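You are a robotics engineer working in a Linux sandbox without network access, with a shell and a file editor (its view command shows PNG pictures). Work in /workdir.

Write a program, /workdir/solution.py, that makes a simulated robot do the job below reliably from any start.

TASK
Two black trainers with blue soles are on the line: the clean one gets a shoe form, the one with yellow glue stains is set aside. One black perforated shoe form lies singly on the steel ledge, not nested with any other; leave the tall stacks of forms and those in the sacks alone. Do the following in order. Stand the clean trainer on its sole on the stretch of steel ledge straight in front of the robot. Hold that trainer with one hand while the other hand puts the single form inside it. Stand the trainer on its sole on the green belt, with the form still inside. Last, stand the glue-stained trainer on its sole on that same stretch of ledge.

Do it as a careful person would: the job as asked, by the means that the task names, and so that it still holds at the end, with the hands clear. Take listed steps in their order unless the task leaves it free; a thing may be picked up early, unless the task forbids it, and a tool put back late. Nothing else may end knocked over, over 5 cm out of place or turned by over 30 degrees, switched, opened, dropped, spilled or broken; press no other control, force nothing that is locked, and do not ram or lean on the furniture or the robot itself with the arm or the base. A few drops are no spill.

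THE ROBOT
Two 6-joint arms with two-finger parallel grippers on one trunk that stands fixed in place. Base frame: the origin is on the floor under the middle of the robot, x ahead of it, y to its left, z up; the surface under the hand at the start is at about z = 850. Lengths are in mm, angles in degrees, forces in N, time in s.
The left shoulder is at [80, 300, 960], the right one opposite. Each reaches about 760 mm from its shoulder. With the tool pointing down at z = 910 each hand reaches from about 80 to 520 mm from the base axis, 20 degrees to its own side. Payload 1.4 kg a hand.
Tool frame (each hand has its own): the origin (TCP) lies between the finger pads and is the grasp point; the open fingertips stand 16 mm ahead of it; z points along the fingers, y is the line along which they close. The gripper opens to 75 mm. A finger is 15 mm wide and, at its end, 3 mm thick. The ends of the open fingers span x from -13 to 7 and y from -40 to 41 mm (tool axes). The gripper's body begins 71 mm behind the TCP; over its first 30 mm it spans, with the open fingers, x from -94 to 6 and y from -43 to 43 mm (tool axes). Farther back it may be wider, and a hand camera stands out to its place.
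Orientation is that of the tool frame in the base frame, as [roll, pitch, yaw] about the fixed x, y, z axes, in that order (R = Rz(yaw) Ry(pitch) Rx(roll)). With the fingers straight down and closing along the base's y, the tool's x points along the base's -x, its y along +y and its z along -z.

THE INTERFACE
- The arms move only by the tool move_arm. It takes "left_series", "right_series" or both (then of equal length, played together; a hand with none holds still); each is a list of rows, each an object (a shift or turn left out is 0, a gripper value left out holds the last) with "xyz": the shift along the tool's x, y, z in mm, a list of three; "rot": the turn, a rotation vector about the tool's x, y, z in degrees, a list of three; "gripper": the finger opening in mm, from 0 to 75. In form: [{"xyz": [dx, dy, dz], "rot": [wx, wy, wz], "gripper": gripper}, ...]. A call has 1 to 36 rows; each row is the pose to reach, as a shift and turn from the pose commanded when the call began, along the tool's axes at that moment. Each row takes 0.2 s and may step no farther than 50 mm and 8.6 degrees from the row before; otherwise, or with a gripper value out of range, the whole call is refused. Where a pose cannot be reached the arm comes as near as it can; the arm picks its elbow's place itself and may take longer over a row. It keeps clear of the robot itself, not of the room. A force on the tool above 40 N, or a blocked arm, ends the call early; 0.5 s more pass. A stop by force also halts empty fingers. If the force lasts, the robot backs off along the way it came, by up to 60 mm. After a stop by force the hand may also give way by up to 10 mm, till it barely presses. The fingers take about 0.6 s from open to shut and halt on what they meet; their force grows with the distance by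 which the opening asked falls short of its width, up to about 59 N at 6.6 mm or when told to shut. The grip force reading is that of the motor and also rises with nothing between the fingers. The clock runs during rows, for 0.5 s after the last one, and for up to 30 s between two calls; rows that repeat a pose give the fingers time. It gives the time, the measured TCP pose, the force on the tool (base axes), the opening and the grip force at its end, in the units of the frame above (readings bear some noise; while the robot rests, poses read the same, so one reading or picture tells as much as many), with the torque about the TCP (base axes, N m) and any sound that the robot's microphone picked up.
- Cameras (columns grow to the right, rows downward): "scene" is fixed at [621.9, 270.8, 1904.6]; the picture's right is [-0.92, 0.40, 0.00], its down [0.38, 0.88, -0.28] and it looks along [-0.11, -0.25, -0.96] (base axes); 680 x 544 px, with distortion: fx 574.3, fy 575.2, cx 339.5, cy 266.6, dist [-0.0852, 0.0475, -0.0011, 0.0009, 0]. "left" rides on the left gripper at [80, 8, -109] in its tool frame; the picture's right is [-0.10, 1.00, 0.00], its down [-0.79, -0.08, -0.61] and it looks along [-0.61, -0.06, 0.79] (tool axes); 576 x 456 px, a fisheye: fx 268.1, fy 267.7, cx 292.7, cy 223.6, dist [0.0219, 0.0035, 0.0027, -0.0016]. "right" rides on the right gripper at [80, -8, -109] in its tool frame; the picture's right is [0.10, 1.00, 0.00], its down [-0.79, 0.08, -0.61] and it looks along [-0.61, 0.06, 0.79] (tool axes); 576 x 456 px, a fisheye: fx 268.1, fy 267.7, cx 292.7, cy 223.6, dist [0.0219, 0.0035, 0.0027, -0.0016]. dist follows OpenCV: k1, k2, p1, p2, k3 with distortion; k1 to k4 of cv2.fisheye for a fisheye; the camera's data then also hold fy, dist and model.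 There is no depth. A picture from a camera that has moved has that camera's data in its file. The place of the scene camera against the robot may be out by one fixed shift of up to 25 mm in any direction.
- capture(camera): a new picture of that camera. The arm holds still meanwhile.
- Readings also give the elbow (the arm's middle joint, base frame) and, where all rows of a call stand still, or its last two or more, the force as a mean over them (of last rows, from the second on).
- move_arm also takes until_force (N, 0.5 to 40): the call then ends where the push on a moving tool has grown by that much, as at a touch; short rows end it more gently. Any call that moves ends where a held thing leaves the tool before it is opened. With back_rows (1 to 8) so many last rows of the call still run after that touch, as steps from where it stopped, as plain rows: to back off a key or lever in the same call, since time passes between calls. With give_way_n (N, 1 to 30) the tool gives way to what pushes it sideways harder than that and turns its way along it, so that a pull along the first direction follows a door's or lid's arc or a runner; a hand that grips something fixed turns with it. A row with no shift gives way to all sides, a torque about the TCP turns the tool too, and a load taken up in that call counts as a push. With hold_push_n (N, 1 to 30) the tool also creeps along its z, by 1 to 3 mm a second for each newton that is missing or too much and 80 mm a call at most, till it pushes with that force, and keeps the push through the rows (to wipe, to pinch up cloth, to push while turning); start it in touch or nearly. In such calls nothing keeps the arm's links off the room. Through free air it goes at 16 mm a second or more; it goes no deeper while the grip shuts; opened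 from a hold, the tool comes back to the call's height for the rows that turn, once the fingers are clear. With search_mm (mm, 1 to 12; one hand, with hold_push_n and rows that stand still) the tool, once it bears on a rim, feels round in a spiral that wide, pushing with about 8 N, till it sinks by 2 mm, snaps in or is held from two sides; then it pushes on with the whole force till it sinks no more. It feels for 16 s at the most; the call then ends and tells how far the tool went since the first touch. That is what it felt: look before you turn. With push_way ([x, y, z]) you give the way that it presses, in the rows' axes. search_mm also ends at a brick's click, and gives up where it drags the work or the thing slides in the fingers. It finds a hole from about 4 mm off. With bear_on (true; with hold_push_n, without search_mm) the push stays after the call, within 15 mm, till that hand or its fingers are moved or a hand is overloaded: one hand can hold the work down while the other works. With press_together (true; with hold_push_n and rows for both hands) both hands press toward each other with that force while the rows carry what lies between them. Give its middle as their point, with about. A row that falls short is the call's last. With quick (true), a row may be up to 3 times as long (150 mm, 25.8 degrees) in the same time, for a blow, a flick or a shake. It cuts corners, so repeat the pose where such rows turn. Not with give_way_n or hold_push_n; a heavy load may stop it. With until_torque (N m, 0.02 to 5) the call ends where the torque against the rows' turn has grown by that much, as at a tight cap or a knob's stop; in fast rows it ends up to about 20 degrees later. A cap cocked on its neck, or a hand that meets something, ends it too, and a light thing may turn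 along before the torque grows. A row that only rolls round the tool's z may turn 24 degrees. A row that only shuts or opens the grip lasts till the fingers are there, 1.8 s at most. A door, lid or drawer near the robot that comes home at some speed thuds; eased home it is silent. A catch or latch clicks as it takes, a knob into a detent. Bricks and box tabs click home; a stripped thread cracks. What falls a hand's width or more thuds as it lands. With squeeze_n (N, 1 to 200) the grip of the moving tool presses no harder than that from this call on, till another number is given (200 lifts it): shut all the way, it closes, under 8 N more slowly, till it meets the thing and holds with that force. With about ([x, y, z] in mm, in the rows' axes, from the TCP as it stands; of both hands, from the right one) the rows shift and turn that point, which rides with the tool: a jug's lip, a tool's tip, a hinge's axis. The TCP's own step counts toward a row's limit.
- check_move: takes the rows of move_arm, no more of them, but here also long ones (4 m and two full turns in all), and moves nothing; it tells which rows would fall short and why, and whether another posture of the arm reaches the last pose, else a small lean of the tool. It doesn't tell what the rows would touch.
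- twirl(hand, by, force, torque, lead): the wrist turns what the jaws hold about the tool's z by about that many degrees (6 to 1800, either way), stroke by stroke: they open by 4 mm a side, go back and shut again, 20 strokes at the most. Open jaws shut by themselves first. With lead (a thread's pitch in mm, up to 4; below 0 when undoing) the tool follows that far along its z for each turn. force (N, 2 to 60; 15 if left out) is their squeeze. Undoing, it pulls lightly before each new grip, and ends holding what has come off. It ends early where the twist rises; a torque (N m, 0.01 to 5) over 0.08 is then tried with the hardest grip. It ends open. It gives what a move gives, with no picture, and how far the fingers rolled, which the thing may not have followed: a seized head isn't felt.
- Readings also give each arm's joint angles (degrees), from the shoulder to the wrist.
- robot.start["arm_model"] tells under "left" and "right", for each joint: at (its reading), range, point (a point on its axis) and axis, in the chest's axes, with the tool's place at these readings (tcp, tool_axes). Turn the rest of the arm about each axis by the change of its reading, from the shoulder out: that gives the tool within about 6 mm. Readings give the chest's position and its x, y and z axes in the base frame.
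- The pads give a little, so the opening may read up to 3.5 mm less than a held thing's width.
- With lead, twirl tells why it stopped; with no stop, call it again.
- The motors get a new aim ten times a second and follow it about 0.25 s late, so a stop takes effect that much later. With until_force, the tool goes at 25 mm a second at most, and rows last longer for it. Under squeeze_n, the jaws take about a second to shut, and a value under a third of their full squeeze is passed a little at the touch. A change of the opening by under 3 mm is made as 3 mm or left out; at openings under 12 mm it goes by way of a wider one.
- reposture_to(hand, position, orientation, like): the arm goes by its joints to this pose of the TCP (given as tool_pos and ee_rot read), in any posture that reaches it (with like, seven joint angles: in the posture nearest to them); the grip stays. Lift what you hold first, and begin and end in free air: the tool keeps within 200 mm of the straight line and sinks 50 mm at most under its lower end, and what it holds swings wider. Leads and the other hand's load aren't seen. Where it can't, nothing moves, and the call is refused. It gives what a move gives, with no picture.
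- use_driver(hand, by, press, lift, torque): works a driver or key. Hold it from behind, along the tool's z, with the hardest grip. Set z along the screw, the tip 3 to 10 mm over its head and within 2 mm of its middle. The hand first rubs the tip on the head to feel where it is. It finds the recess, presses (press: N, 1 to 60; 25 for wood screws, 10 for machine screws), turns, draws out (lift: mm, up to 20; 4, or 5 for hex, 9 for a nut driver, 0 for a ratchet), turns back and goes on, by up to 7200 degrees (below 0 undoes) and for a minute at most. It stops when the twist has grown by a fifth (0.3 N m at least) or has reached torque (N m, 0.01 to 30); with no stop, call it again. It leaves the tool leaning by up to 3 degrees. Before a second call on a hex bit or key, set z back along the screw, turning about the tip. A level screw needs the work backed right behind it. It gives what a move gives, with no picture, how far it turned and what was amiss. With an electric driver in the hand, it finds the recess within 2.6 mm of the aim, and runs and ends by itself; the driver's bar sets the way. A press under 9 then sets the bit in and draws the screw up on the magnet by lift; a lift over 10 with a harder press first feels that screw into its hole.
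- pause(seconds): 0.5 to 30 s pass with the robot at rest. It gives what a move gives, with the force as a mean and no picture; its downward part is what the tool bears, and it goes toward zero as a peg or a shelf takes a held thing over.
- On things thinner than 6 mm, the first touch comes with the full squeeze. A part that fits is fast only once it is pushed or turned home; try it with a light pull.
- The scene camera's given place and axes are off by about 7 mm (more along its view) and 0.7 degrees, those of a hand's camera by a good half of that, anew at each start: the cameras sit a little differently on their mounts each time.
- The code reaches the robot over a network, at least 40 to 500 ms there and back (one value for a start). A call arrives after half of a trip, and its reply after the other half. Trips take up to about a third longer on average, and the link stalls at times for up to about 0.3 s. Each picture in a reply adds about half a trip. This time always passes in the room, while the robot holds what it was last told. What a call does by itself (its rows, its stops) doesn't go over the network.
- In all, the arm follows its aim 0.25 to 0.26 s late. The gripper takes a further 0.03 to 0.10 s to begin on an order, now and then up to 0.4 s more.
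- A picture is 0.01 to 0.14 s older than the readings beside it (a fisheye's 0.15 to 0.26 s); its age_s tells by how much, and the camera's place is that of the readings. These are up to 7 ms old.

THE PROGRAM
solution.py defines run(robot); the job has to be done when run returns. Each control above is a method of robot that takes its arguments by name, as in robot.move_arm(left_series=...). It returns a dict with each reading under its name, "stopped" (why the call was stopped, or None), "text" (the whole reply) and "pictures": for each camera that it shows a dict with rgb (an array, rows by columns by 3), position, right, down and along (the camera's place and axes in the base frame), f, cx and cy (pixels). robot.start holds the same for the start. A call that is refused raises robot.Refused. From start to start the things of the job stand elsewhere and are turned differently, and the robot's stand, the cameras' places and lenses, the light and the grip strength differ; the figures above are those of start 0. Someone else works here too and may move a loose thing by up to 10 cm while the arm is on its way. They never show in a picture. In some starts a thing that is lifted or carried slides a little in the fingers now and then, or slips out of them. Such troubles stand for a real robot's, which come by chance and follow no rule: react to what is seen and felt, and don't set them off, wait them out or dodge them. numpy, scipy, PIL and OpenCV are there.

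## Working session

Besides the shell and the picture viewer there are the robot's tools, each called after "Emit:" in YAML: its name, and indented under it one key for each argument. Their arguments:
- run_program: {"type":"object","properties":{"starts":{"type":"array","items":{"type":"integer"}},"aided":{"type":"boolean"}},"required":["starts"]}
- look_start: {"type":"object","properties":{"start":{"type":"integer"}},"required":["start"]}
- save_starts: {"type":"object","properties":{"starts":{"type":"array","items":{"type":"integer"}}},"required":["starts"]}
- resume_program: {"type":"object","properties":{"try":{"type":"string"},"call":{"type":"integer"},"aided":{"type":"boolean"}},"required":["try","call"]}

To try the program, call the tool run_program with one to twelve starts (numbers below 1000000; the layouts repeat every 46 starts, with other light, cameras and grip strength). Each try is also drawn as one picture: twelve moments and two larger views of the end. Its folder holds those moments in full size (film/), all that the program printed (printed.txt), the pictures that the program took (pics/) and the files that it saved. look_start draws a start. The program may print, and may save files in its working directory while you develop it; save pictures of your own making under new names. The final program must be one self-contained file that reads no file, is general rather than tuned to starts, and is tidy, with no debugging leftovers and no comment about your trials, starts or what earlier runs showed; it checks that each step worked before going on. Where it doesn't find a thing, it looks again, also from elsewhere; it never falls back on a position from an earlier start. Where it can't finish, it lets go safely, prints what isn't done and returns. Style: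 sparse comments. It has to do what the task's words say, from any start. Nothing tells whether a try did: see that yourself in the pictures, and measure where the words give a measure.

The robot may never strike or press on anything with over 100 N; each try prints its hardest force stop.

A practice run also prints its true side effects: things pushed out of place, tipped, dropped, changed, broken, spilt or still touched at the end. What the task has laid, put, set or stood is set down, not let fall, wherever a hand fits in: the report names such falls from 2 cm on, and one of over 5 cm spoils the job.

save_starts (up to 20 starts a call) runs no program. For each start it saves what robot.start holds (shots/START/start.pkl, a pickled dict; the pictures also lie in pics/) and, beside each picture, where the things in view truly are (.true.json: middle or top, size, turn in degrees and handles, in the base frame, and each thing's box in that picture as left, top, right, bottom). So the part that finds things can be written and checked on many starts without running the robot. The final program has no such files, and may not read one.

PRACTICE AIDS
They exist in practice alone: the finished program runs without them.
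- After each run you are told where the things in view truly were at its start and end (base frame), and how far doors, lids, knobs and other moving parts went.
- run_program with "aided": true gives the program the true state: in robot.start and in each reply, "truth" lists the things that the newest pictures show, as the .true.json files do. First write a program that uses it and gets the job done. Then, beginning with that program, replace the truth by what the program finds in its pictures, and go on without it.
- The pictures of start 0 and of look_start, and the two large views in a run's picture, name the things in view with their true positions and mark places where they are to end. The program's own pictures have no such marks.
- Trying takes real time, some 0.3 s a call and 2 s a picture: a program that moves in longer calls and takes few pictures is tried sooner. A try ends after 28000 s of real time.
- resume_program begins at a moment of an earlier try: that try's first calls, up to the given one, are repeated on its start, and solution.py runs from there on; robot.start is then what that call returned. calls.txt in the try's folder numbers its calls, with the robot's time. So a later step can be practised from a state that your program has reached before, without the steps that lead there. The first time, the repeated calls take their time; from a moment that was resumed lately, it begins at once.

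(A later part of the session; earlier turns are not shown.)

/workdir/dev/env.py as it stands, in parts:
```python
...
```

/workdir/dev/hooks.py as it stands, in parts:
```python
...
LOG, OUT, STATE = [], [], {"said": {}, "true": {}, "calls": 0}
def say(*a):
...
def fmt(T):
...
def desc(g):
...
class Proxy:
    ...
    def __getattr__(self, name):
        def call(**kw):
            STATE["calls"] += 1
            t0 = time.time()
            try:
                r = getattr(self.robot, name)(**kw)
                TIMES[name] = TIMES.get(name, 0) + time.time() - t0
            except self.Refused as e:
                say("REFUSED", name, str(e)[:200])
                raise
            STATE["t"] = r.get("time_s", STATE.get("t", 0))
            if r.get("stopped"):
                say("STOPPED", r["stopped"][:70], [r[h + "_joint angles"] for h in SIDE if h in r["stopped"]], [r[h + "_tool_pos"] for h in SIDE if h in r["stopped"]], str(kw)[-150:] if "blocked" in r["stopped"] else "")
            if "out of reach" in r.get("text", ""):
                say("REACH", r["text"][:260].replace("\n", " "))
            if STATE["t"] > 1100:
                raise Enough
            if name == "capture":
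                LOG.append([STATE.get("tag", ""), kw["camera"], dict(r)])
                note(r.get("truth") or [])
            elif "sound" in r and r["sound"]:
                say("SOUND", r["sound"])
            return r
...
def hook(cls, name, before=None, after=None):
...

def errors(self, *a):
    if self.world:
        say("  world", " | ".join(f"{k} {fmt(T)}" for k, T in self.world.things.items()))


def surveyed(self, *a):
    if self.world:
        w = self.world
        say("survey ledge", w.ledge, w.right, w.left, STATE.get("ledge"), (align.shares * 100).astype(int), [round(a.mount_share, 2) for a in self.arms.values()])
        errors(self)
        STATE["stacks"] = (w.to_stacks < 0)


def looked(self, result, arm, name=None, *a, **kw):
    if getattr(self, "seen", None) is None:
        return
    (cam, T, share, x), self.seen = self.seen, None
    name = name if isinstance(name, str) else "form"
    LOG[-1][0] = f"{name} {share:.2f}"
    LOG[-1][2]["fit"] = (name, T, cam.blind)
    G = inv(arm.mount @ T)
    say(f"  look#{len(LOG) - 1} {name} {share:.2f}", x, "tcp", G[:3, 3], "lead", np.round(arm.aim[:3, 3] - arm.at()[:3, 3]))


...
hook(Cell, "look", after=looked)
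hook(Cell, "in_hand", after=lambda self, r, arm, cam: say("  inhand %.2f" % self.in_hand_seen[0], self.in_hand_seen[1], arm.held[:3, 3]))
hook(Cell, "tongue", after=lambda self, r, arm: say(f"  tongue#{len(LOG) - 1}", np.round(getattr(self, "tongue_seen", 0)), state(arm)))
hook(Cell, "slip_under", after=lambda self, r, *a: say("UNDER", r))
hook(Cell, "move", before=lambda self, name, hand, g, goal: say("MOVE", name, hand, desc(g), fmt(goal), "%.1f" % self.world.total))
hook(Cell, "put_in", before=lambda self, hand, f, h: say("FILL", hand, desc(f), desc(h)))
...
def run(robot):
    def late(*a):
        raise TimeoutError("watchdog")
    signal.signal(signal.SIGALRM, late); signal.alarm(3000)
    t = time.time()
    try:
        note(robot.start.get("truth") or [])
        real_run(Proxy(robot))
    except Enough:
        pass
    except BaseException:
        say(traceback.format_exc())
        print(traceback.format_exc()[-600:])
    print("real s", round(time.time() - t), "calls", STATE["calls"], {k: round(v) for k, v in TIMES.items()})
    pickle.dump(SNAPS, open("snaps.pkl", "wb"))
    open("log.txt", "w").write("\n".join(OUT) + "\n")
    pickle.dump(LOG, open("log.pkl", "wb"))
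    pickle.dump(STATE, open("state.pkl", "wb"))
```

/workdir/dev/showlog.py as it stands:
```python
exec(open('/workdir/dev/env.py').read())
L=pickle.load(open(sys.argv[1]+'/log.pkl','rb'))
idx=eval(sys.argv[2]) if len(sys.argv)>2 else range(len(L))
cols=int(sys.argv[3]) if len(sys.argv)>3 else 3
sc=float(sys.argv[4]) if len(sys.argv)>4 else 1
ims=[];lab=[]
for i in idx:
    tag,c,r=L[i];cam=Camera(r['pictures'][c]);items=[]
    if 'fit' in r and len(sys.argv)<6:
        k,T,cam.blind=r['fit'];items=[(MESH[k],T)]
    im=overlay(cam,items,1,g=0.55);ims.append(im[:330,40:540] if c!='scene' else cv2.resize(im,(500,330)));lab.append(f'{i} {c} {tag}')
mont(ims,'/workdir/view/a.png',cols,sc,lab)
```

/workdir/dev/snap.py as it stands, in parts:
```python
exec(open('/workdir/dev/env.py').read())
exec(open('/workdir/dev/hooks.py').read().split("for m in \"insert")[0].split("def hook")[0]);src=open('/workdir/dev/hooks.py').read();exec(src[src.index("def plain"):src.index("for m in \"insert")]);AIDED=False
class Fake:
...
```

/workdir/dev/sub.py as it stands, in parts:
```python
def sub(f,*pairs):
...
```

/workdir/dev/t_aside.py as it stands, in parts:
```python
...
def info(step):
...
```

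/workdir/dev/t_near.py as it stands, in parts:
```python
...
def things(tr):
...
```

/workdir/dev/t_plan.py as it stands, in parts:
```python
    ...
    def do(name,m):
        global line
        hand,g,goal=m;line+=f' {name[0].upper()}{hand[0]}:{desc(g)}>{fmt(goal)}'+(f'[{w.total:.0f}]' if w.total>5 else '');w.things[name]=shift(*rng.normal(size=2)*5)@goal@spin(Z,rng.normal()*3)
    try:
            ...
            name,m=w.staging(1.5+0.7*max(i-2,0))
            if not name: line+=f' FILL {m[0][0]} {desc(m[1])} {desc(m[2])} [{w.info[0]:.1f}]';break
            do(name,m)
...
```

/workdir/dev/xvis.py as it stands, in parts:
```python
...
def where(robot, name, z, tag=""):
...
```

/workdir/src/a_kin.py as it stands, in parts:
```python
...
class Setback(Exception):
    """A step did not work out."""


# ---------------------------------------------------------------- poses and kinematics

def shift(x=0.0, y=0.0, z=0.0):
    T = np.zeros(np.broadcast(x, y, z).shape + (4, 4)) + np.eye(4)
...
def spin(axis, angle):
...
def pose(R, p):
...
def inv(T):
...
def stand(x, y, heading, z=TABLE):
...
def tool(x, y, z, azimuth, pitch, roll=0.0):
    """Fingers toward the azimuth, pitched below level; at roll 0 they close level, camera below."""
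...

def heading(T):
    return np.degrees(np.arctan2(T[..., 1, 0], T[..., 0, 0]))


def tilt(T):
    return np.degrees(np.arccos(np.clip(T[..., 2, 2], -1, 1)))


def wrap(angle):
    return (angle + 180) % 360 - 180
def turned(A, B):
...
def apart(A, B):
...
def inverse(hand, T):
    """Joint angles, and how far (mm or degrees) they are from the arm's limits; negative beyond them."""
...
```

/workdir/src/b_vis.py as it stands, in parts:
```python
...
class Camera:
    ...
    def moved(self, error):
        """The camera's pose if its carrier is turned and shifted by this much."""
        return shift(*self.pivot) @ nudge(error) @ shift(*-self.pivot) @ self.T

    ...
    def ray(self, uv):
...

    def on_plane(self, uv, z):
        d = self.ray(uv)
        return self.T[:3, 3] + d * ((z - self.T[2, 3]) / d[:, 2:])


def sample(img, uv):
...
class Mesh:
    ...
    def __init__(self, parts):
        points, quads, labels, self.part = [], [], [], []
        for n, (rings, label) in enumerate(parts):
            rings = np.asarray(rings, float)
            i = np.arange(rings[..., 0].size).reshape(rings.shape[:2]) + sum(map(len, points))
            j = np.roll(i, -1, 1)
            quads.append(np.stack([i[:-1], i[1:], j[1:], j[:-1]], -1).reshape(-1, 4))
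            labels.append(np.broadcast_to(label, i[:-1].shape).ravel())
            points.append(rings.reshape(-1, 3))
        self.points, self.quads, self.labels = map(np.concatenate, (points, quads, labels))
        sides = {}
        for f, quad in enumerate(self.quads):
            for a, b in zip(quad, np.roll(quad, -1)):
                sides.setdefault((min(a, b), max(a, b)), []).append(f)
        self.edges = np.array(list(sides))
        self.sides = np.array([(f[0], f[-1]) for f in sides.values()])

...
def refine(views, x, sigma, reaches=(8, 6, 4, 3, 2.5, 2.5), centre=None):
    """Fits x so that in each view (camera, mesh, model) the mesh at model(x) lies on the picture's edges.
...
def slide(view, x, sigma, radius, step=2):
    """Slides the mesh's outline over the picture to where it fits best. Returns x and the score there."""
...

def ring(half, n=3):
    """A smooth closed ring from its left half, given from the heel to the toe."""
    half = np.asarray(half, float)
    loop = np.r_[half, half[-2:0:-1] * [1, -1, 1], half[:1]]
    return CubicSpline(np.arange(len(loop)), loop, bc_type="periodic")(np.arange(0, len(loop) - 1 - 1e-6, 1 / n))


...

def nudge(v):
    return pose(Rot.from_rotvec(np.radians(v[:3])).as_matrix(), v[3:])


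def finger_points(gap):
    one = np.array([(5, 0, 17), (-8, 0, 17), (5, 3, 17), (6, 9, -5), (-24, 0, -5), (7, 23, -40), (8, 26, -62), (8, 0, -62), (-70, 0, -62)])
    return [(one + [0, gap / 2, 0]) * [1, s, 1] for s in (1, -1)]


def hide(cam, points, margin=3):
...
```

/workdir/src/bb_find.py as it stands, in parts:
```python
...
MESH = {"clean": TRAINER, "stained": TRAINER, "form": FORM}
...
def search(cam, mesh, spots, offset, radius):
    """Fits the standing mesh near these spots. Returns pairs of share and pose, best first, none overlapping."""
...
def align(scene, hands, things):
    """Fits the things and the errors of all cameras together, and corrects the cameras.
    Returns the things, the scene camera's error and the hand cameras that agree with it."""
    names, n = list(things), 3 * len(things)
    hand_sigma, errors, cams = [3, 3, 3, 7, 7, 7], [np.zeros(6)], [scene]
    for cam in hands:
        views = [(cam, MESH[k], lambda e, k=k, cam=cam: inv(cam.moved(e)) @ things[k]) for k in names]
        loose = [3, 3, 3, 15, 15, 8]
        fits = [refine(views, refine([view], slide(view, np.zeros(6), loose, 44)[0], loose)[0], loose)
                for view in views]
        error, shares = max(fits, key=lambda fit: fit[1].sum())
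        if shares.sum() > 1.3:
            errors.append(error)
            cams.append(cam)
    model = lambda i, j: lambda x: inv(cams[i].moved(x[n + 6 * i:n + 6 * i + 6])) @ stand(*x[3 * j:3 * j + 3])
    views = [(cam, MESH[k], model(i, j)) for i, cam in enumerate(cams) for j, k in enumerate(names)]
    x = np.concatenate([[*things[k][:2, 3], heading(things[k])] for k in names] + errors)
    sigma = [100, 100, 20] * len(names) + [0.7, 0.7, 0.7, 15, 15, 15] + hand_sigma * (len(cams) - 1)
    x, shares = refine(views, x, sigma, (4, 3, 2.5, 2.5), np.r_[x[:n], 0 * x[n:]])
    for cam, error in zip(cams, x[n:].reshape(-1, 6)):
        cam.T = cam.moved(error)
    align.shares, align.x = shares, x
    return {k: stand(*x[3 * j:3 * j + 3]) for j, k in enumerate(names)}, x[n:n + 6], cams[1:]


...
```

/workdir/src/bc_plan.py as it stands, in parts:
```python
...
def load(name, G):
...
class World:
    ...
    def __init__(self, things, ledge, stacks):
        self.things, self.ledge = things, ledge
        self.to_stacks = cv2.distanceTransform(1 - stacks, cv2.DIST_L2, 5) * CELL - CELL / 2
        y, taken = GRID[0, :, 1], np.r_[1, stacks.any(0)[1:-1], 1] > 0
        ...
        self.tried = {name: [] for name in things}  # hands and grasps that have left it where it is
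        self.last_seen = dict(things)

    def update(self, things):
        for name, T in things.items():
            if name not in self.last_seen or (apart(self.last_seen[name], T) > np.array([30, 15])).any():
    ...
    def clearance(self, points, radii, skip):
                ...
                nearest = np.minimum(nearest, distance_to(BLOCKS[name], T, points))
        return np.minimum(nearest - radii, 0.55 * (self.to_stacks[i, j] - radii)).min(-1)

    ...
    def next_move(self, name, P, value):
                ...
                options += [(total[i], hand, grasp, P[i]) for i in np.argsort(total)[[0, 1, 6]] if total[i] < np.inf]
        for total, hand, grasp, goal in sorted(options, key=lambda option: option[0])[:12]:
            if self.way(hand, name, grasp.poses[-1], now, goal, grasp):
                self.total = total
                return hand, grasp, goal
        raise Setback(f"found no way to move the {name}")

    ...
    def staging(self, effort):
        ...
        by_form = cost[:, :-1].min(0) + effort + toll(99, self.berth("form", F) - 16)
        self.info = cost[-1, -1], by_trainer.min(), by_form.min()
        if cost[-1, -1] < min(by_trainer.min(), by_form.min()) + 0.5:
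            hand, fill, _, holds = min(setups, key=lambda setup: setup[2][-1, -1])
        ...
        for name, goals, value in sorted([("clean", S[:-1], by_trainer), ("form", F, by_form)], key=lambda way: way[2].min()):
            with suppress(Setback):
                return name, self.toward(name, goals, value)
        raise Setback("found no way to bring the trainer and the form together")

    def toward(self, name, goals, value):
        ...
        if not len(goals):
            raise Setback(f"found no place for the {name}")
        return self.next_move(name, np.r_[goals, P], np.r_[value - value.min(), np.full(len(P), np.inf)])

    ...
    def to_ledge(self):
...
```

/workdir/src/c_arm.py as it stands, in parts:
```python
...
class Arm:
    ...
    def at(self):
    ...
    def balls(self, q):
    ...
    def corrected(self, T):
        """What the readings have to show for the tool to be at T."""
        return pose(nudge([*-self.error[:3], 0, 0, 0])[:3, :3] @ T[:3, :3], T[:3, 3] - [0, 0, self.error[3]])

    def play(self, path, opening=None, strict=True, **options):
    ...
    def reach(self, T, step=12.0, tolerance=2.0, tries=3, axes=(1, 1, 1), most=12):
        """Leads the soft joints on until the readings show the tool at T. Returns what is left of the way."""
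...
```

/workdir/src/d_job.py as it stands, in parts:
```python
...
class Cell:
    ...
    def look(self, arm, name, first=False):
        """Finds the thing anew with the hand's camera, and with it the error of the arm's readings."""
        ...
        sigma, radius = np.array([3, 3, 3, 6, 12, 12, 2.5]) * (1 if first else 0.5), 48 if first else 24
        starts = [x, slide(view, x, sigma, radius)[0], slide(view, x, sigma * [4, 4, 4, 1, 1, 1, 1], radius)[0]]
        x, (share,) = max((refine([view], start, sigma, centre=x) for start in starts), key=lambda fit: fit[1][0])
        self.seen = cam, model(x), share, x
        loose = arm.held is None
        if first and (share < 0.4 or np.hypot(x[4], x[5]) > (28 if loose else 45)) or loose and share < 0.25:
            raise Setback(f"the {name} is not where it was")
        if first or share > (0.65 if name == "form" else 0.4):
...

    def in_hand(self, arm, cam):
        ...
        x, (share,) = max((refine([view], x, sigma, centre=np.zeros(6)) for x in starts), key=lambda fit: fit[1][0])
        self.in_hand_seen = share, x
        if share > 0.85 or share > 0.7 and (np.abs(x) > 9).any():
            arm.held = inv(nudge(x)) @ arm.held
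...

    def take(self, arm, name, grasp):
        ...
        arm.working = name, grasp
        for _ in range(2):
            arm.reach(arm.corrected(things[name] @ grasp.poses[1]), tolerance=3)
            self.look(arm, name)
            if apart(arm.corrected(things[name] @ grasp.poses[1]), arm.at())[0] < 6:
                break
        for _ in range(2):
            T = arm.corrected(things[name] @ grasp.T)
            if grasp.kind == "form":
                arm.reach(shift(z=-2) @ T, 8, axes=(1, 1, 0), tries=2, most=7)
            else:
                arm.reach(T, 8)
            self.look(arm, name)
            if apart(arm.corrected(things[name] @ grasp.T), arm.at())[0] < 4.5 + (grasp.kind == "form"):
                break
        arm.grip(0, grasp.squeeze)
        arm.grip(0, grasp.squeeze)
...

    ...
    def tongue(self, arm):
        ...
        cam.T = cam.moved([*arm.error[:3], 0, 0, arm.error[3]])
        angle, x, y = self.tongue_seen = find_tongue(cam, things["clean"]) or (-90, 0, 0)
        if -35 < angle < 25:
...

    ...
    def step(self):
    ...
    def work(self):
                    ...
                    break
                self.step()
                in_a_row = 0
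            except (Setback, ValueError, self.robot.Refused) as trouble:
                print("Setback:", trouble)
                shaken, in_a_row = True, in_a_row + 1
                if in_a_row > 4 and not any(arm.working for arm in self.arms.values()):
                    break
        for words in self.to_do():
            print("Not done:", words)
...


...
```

View /workdir/view/a.png

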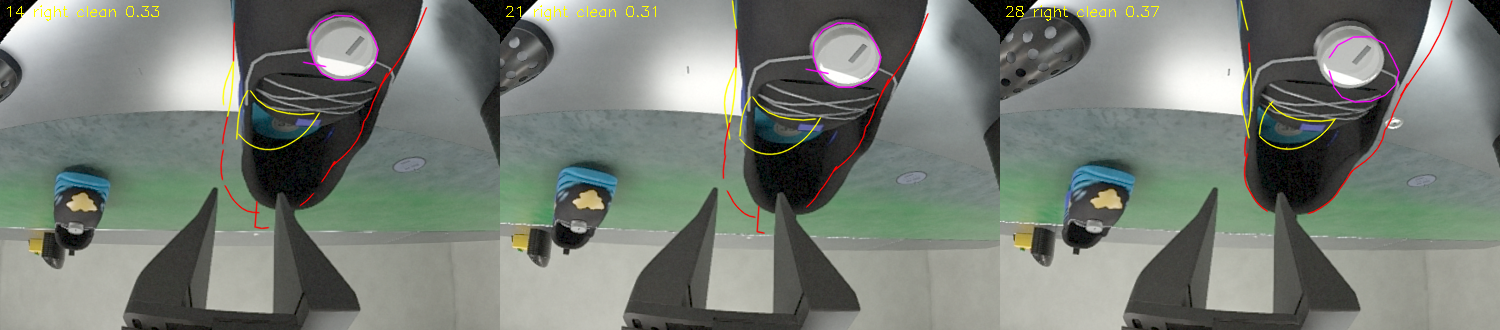

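```bash
cd /workdir; cat > dev/t_first.py <<'E'
exec(open('/workdir/dev/env.py').read())
import re,time
def cases(pat):
    for run in sorted(glob.glob('/workdir/runs/'+pat)):
        if not os.path.exists(run+'/snaps.pkl'): continue
        L=pickle.load(open(run+'/log.pkl','rb'));SN=pickle.load(open(run+'/snaps.pkl','rb'))
        snap=None
        for line in open(run+'/log.txt'):
            m=re.match(r'\s*\d+\s+(\d+) SNAP (move|put_in)',line)
            if m: snap=pickle.loads(SN[int(m[1])])
            m=re.search(r'look#(\d+) (\w+) ([\d.]+)',line)
            if m and snap:
                tag,hand,r=L[int(m[1])];name=m[2]
                mount,given=snap['arms'][hand]['mount'][1],snap['arms'][hand]['given_mount'][1]
                cam=Camera(r['pictures'][hand]);cam.tool=cam.T@inv(given);cam.T,cam.pivot=cam.tool@mount,cam.tool[:3,3];cam.blind=r['fit'][2]
                yield run.split('/')[-1],int(m[1]),name,float(m[3]),cam,snap['world']['things'][name]
                snap=None
if __name__=='__main__':
    out=[]
    for run,i,name,old,cam,S in cases(sys.argv[1]):
        if old>0.6: continue
        model = lambda x: inv(cam.moved([*x[:3], 0, 0, x[3]])) @ shift(x[4], x[5]) @ S @ spin(Z, x[6])
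        view,x=(cam,MESH[name],model),np.zeros(7);sigma=np.array([3,3,3,6,12,12,2.5])
        t=time.time()
        starts=[x,slide(view,x,sigma,48)[0],slide(view,x,sigma*[4,4,4,1,1,1,1],48)[0]]
        a=max((refine([view],s,sigma,centre=x) for s in starts),key=lambda f:f[1][0]);t1=time.time()
        rng=np.random.default_rng(0)
        best=a
        for k in range(8):
            s=slide(view,0.5*best[0]+0.7*sigma*rng.normal(size=7),sigma,24)[0]
            f=refine([view],s,sigma,centre=x)
            if f[1][0]>best[1][0]+0.03: best=f
        print(run,i,name,old,'%.2f'%a[1][0],a[0],'-> %.2f'%best[1][0],best[0] if best is not a else '','%.1f %.1f'%(t1-t,time.time()-t1),flush=True)
E
python dev/t_first.py "024*" | sed 's/\. / /g; s/  */ /g'
```

```text
024_start28 9 form 0.11 0.11 [-3.3 0.6 1 -2.2 2.9 36.5 -0.9] -> 0.96 [-3.7 -0.4 2.7 7.4 18.9 56.5 -2.2] 0.1 0.2
024_start37 19 clean 0.56 0.56 [ 3.4 -3.8 1.2 14.4 15.2 -1.5 1.2] -> 0.73 [ 0.2 -4.2 0.4 16.8 17.3 -8.2 2 ] 0.1 0.2
024_start37 38 clean 0.54 0.54 [ 8.5 -3.3 4.1 10.3 21.9 -4.4 -1.4] -> 0.80 [ 4.3 -2.7 0.6 9.9 17.6 -12.6 1 ] 0.1 0.2
024_start49 14 clean 0.33 0.33 [ 2.1 0.7 2.2 3.1 0 -12.1 -1.8] -> 0.65 [ 4.2 -0.9 -2.2 2.9 1.7 -2.8 1.5] 0.1 0.2
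024_start49 21 clean 0.31 0.31 [ 2.7 1 2.1 3.6 1.2 -10.5 -1.7] -> 0.55 [ 0.8 -1.8 -2.5 6.2 8.4 -4.7 1.9] 0.1 0.2
024_start49 28 clean 0.37 0.37 [ 4.8 -3 -0.9 0.2 2.3 0.7 0.7] -> 0.64 [ 4.4 -0.6 -2.3 3.6 1.3 -1.3 1.6] 0.1 0.3
024_start49 30 clean 0.44 0.44 [ 3.8 3.2 1 -2.7 2.1 -5.6 -0.8] -> 0.76 [ 4.6 -0.8 -1.6 2.3 2.5 -0.9 1 ] 0.1 0.3
024_start49 35 clean 0.59 0.59 [-0.8 -1.7 -0.1 -7.1 -1.8 -5.1 0.2] -> 0.59 0.1 0.2
024_start49 70 stained 0.56 0.56 [ 3.7 -3.2 1.6 9.7 1.2 2.9 -1.4] -> 0.68 [ 2.5 -1.2 -0.5 10.2 -0.4 1.3 0.2] 0.1 0.2
024_start60 14 form 0.05 0.05 [ 0.1 -1.3 1.4 1.9 -1.1 -2.9 -0.9] -> 0.09 [-1.7 0.7 -1.9 -4.4 8.1 11.3 1.3] 0.1 0.2
024_start60 39 clean 0.57 0.57 [ 0.6 1.8 0.5 -6.5 1.7 11.1 -0.1] -> 0.57 0.1 0.2
024_start65 29 clean 0.58 0.58 [ 2 2 -0.5 -1.4 1 7.1 0.4] -> 0.58 0.1 0.2
024_start75 25 clean 0.58 0.58 [ 0.8 -3.1 0.2 1.4 3.9 4.4 0.4] -> 0.58 0.1 0.2
024_start78 24 clean 0.6 0.60 [ -0.7 3.6 -0.2 -12 -0.3 11.8 0.1] -> 0.63 [ -0.6 3.6 -0.2 -12 -0.3 11.8 0.1] 0.1 0.2
024_start78 68 stained 0.55 0.55 [ -1.3 4 0.6 -16.9 -6.6 -2.2 -0.1] -> 0.55 0.1 0.2
024_start82 14 clean 0.49 0.49 [-6.3 0.9 -1.3 -3.5 -1.4 4.9 1 ] -> 0.66 [-4.8 -1 1.9 -0.1 0.5 1.2 -1.3] 0.1 0.3
024_start82 20 clean 0.55 0.55 [-3 -1.2 0.8 3 5.2 0.5 -0.7] -> 0.60 [-2.9 -1.2 0.8 3.3 5.2 0.7 -0.7] 0.1 0.2
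```

```bash
cd /workdir; dev/lg 024_start33 | grep -B9 -A1 "no hold" | cut -c1-150; echo; dev/lg 024_start60 | grep -B9 -A1 "no hold" | cut -c1-150
```

```text
 119 76 TRUE s.ngue -21.4 | s.dial 0
 119 76 look#13 clean 0.95 [3.9 -3.7 0.9 8.2 12.4 14.3 0 ] tcp [-211 3.5 134.6] lead [-1 2 -5]
 125 81 TRUE c.dial 0
 125 81 look#14 clean 0.63 [4.2 -4.3 1.1 8.9 5.4 -0.2 0.5] tcp [-156.5 7.6 112.8] lead [-1 0 -1]
 129 86 look#15 clean 0.71 [4.7 -4.5 1.1 7.8 0.5 -2 0.2] tcp [-159.5 11.8 107.2] lead [-0 -2 12]
 135 91 TRUE clean 761 83 903 h63 t0 z848
 135 91 look#16 clean 0.72 [4.7 -4.6 0.7 8.8 0.7 3.3 0.1] tcp [-150.6 16.7 105 ] lead [-0 3 -6]
 141 96 TRUE clean 764 86 903 h65 t0 z848
 141 96 look#17 clean 0.76 [4.7 -4.3 1.1 8.2 4.3 -0.2 0.2] tcp [-149.6 27.1 94.7] lead [1 1 10]
 143 98 SETBACK the right hand has no hold on the clean
 143 98 taken r lead [1 1 9] F [-2 -0 -1] gap 0.0
--
 212 138 TRUE c.ngue -21.6
 212 138 look#25 clean 0.80 [1.7 -3 1 12 13 10.8 0.6] tcp [-201.5 31.6 135.9] lead [2 -1 -3]
 218 143 TRUE c.dial 14.5
 218 143 look#26 clean 0.70 [1.9 -3.2 0.9 11.2 3.7 3.7 0.3] tcp [-158 15 116.3] lead [1 2 -3]
 222 148 look#27 clean 0.68 [2.9 -3.3 1.1 9.3 1.2 -0.3 -0 ] tcp [-155.4 15.9 103 ] lead [-1 2 14]
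 228 153 TRUE clean 743 66 903 h79 t0 z848
 228 153 look#28 clean 0.65 [2.2 -3.3 -0.3 11.8 3.5 1.3 1.3] tcp [-141.4 21.9 113.1] lead [-4 9 -19]
 233 158 TRUE clean 744 68 903 h80 t0 z848
 233 158 look#29 clean 0.70 [2.1 -3.4 -0.8 11.4 2.7 1.9 0.6] tcp [-142.6 24 111.1] lead [-11 12 -23]
 235 160 SETBACK the right hand has no hold on the clean
 235 160 taken r lead [-12 13 -22] F [3 -1 3] gap 0.0

 65 50 TRUE form 483 244 869 h-120 t0 z850
 65 50 world clean 833,291,-133 | stained 738,-51,58 | form 483,243,-121
 65 50 SNAP move
 65 50 MOVE form left form180/65 487,275,-120 1.4
 76 54 look#9 form 0.93 [-1.1 1.4 0.6 -1.3 1 -0.3 -0.4] tcp [-4.7 -1.7 74.6] lead [1 -2 -3]
 80 59 look#10 form 0.91 [-0.7 1.3 0.5 -2.2 0.5 0.7 0.1] tcp [-1.9 -0.5 34.1] lead [2 1 4]
 82 62 look#11 form 0.88 [-0.9 1.6 0.4 -1.6 -0 0.9 0 ] tcp [-3.4 3.9 42.3] lead [-0 1 2]
 85 65 TRUE form 482 245 872 h-120 t5 z850
 85 65 look#12 form 0.85 [0.7 3.9 0.3 -4.7 -1.3 0.3 0.1] tcp [-3.4 4.3 22.1] lead [-1 2 -8]
 88 67 SETBACK the left hand has no hold on the form
 88 67 taken l lead [-1 1 -9] F [-1 0 3] gap 56.3
--
 148 108 world clean 833,291,-133 | stained 738,-51,58 | form 487,248,-121
 148 108 SNAP move
 148 108 MOVE form left form180/65 487,275,-120 1.4
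 159 112 look#21 form 0.93 [-1.1 1.5 0.7 -1.3 0.9 -0.6 -0.5] tcp [-4.1 -1.1 73.8] lead [1 -1 -3]
 164 117 look#22 form 0.84 [-0.8 1.4 0.7 -1.9 0.1 -0.3 -0 ] tcp [-2.5 -0.2 36.1] lead [2 1 -0]
 167 121 TRUE form 485 250 872 h-121 t5 z850
 167 121 look#23 form 0.74 [0.6 4 0.5 -4.4 -1.1 1.6 0.2] tcp [-4.2 5.6 22.7] lead [-4 1 -7]
 170 125 TRUE form 485 251 872 h-121 t6 z850
 170 125 look#24 form 0.79 [2.6 5.9 0.5 -5.3 -0.9 1.9 0 ] tcp [-3.7 5.3 24.2] lead [-10 2 -8]
 173 127 SETBACK the left hand has no hold on the form
 173 127 taken l lead [-6 -1 -8] F [3 -1 3] gap 56.1
```

```bash
cd /workdir; dev/lg 024_start33 | grep -E "MOVE|FILL|SETBACK|world|REACH" | cut -c1-150; python dev/showlog.py runs/024_start33 "[15,16,17]" 3 1
```

```text
 25 17 world clean 762,82,63 | stained 741,-244,-114 | form 508,90,96
 25 17 MOVE form left form180/58 418,-90,105 3.5
 69 46 world clean 762,82,63 | stained 741,-244,-114 | form 419,-93,107
 69 46 MOVE form right form-0/85 538,-210,75 2.1
 106 72 world clean 762,82,63 | stained 741,-244,-114 | form 542,-216,75
 106 72 MOVE clean right tab0/10 658,60,15 4.1
 143 98 SETBACK the right hand has no hold on the clean
 154 104 world clean 765,84,66 | stained 741,-244,-114 | form 542,-216,75
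 154 104 MOVE clean left dial-80/11 738,60,60 7.3
 198 134 world clean 742,64,77 | stained 741,-244,-114 | form 542,-216,74
 198 134 MOVE clean right tab-15/10 678,90,15 4.4
 235 160 SETBACK the right hand has no hold on the clean
 248 166 world clean 746,72,79 | stained 741,-244,-114 | form 542,-216,75
 248 166 MOVE clean left dial-80/11 758,90,60 7.1
 291 195 world clean 758,88,64 | stained 741,-244,-114 | form 542,-216,75
 291 195 MOVE clean right tab0/10 678,90,15 4.2
 347 235 world clean 675,109,14 | stained 741,-244,-114 | form 542,-216,75
 347 235 MOVE clean left wall0/45 418,-90,-90 1.3
 395 269 world clean 423,-97,-88 | stained 741,-244,-114 | form 542,-216,75
 395 269 FILL right form-0/89 tab0/24
 504 350 world clean 424,-99,-88 | stained 741,-244,-114
 504 350 MOVE clean left wall0/45 678,90,-15 3.3
 540 377 REACH time_s: 539.8 left_tool_pos: [611.3, 61.5, 905.3] left_ee_rot: [-179.9, 39.9, 164.0] left_contact_force: [-0.4, -0.1, 0.3] left_mean fo
 550 383 world clean 671,89,-11 | stained 741,-244,-114
 550 383 MOVE clean left tab0/22 778,60,-15 2.1
 592 416 world clean 777,57,-14 | stained 741,-244,-114
 592 416 MOVE stained right dial100/16 478,0,-105 3.1
 642 453 world clean 777,57,-14 | stained 476,10,-108
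```

View /workdir/view/a.png

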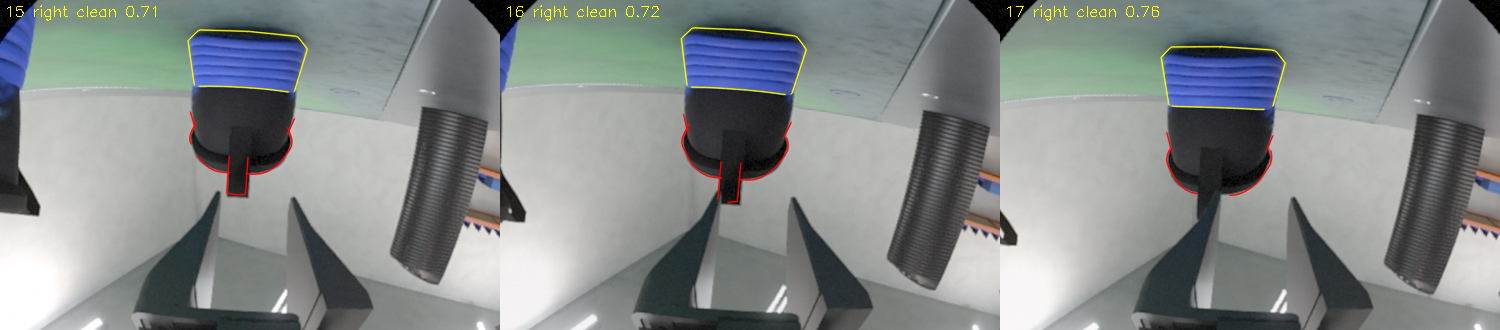

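```bash
cd /workdir
cat > /tmp/ed.py <<'E'
exec(open('/workdir/dev/sub.py').read())
sub('src/a_kin.py',
'''    """A step did not work out."""
''','''    """A step did not work out."""


class Blocked(Setback):
    """No move was found for a step."""
''',
'''def tilt(T):
    return np.degrees(np.arccos(np.clip(T[..., 2, 2], -1, 1)))


''','',
'''def heading(T):''','''def nudge(v):
    return pose(Rot.from_rotvec(np.radians(v[:3])).as_matrix(), v[3:])


def about(point, T):
    return shift(*point) @ T @ shift(*-point)


def heading(T):''')
sub('src/b_vis.py',
'''def nudge(v):
    return pose(Rot.from_rotvec(np.radians(v[:3])).as_matrix(), v[3:])


''','',
'return shift(*self.pivot) @ nudge(error) @ shift(*-self.pivot) @ self.T','return about(self.pivot, nudge(error)) @ self.T',
'''
    def on_plane(self, uv, z):
        d = self.ray(uv)
        return self.T[:3, 3] + d * ((z - self.T[2, 3]) / d[:, 2:])
''','',
'''        points, quads, labels, self.part = [], [], [], []
        for n, (rings, label) in enumerate(parts):''','''        points, quads, labels = [], [], []
        for rings, label in parts:''',
'''def ring(half, n=3):''','''def locate(view, x, sigma, radius, restarts=10):
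    """The best fit near x out of several starting points, and the share of the outline that fits."""
    sigma, rng = np.asarray(sigma, float), np.random.default_rng(0)
    starts = [x, slide(view, x, sigma, radius)[0], slide(view, x, sigma * np.where(np.arange(len(x)) < 3, 4, 1), radius)[0]]
    best, share = max((refine([view], start, sigma, centre=x) for start in starts), key=lambda fit: fit[1][0])
    for _ in range(restarts):
        start = (x + best) / 2 + 0.7 * sigma * rng.normal(size=len(x))
        fit = refine([view], slide(view, start, sigma, radius // 2)[0], sigma, centre=x)
        if fit[1][0] > share[0] + 0.05:
            best, share = fit
    return best, share[0]


def ring(half, n=3):''')
sub('src/bb_find.py','    align.shares, align.x = shares, x\n','',
'    x, shares = refine(views, x, sigma, (4, 3','    x, _ = refine(views, x, sigma, (4, 3')
sub('src/bc_plan.py','                self.total = total\n','',
'        self.info = cost[-1, -1], by_trainer.min(), by_form.min()\n','',
'for total, hand, grasp, goal in sorted(options','for _, hand, grasp, goal in sorted(options',
'raise Setback(f"found no way to move the {name}")','raise Blocked(f"found no way to move the {name}")',
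'raise Setback("found no way to bring','raise Blocked("found no way to bring',
'raise Setback(f"found no place','raise Blocked(f"found no place',
'with suppress(Setback):','with suppress(Blocked):',
'''        self.last_seen = dict(things)

    def update''','''        self.last_seen = dict(things)
        self.nearer = 0  # how much of the margin round the stacks is given up

    def update''',
'0.55 * (self.to_stacks[i, j] - radii)','0.55 * (self.to_stacks[i, j] + self.nearer - radii)')
sub('src/c_arm.py',
'''        return pose(nudge([*-self.error[:3], 0, 0, 0])[:3, :3] @ T[:3, :3], T[:3, 3] - [0, 0, self.error[3]])
''','''        return shift(z=-self.error[3]) @ about(T[:3, 3], nudge([*-self.error[:3], 0, 0, 0])) @ T

    def eased(self, name, grasp):
        """The poses of a grasp, turned about the upright where the arm would otherwise fall short."""
        turns = np.arange(-14, 15, 2) * (not grasp.carries)
        options, world = about(grasp.T[:3, 3], spin(Z, turns)), self.cell.world
        q, slack = inverse(self.hand, np.array([self.corrected(T) for T in world.things[name] @ options @ grasp.T]))
        room = world.room(balls(self.hand, q, grasp.opening), [name])
        turn = options[np.argmax(np.minimum(slack, 7) + 2 * np.minimum(room, 12) - 0.2 * np.abs(turns))]
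        return turn @ grasp.poses[1], turn @ grasp.T
''')
sub('src/d_job.py',
'''        starts = [x, slide(view, x, sigma, radius)[0], slide(view, x, sigma * [4, 4, 4, 1, 1, 1, 1], radius)[0]]
        x, (share,) = max((refine([view], start, sigma, centre=x) for start in starts), key=lambda fit: fit[1][0])
        self.seen = cam, model(x), share, x
        loose = arm.held is None
''','''        loose = arm.held is None
        x, share = locate(view, x, sigma, radius, 10 if loose or first else 0)
''',
'        self.in_hand_seen = share, x\n','',
'angle, x, y = self.tongue_seen = find_tongue','angle, x, y = find_tongue',
'''        for _ in range(2):
            arm.reach(arm.corrected(things[name] @ grasp.poses[1]), tolerance=3)
            self.look(arm, name)
            if apart(arm.corrected(things[name] @ grasp.poses[1]), arm.at())[0] < 6:
                break
        for _ in range(2):
            T = arm.corrected(things[name] @ grasp.T)
            if grasp.kind == "form":
                arm.reach(shift(z=-2) @ T, 8, axes=(1, 1, 0), tries=2, most=7)
            else:
                arm.reach(T, 8)
            self.look(arm, name)
            if apart(arm.corrected(things[name] @ grasp.T), arm.at())[0] < 4.5 + (grasp.kind == "form"):
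                break
''','''        ready, there = arm.eased(name, grasp)
        target = lambda G: arm.corrected(things[name] @ G)
        miss = lambda G: (inv(target(G)) @ arm.at())[:3, 3]
        snug = grasp.kind == "form"
        for _ in range(2 + snug):
            if snug:
                arm.reach(target(ready), tolerance=1.7, tries=4, axes=(1, 1, 0.3))
            else:
                arm.reach(target(ready), tolerance=3)
            self.look(arm, name)
            if np.linalg.norm(miss(ready) * ([0.7, 2.5, 0.5] if snug else 1)) < 6:
                break
        for _ in range(2):
            if snug:
                arm.reach(shift(z=-2) @ target(there), 8, axes=(1, 1, 0), tries=2, most=7)
            else:
                arm.reach(target(there), 8)
            self.look(arm, name)
            if np.linalg.norm(miss(there)) < 4.5 + snug:
                break
''',
'''                self.step()
                in_a_row = 0
''','''                self.step()
                in_a_row = self.world.nearer = 0
''',
'''                shaken, in_a_row = True, in_a_row + 1
''','''                shaken, in_a_row = True, in_a_row + 1
                if isinstance(trouble, Blocked):
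                    self.world.nearer = min(self.world.nearer + 10, 30)
''')
s=open('/workdir/dev/hooks.py').read()
s=s.replace('(align.shares * 100).astype(int), ','').replace(', "%.1f" % self.world.total','')
s=s.replace('''    if getattr(self, "seen", None) is None:
        return
    (cam, T, share, x), self.seen = self.seen, None
''','''    if "locate" not in LAST:
        return
    ((cam, _, model), *_), (x, share) = LAST.pop("locate")
    T = model(x)
''')
s=s.replace('say("  inhand %.2f" % self.in_hand_seen[0], self.in_hand_seen[1], arm.held[:3, 3])','say("  inhand %.2f" % LAST["refine"][1][1][0], LAST["refine"][1][0], arm.held[:3, 3])')
s=s.replace('np.round(getattr(self, "tongue_seen", 0))','np.round(LAST.get("find_tongue", [0, 0])[1] or -90)')
s=s.replace('''def errors(self''','''LAST = {}


def remember(name):
    inner = globals()[name]

    def outer(*a, **kw):
        LAST[name] = a, inner(*a, **kw)
        return LAST[name][1]
    globals()[name] = outer


for name_ in "locate", "refine", "find_tongue":
    remember(name_)
hook(Arm, "eased", after=lambda self, r, name, g: apart(r[1], g.T)[1] > 1 and say("  eased", turned(g.T, r[1])[2].round()))


def errors(self''')
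s=s.replace('if STATE["t"] > 1100:','if STATE["t"] > 1500:').replace('signal.alarm(3000)','signal.alarm(4500)')
open('/workdir/dev/hooks.py','w').write(s)
s=open('/workdir/dev/t_plan.py').read()
s=s.replace("+(f'[{w.total:.0f}]' if w.total>5 else '')","").replace(" [{w.info[0]:.1f}]","")
open('/workdir/dev/t_plan.py','w').write(s)
E
python /tmp/ed.py && dev/mk.sh dev/hooks.py; cat > dev/t15.py <<'E'
exec(open("/workdir/dev/t_plan.py").read().split("\nif __name__")[0])
for bias in (0,8):
  w=world(15,bias);del w.things['form'];w.things['clean']=stand(780,300,15)
  for n in (0,10,20,30):
    w.nearer=n
    try: h,g,goal=w.to_ledge();print(bias,n,h,desc(g),fmt(goal))
    except Setback as e: print(bias,n,e)
E
python dev/t15.py
```

```text
0 0 found no way to move the stained
0 10 found no way to move the stained
0 20 right dial140/11 442,65,-105
0 30 right dial140/11 442,65,-105
8 0 found no way to move the stained
8 10 found no way to move the stained
8 20 right dial140/11 450,65,-105
8 30 right dial150/11 450,65,-105
```

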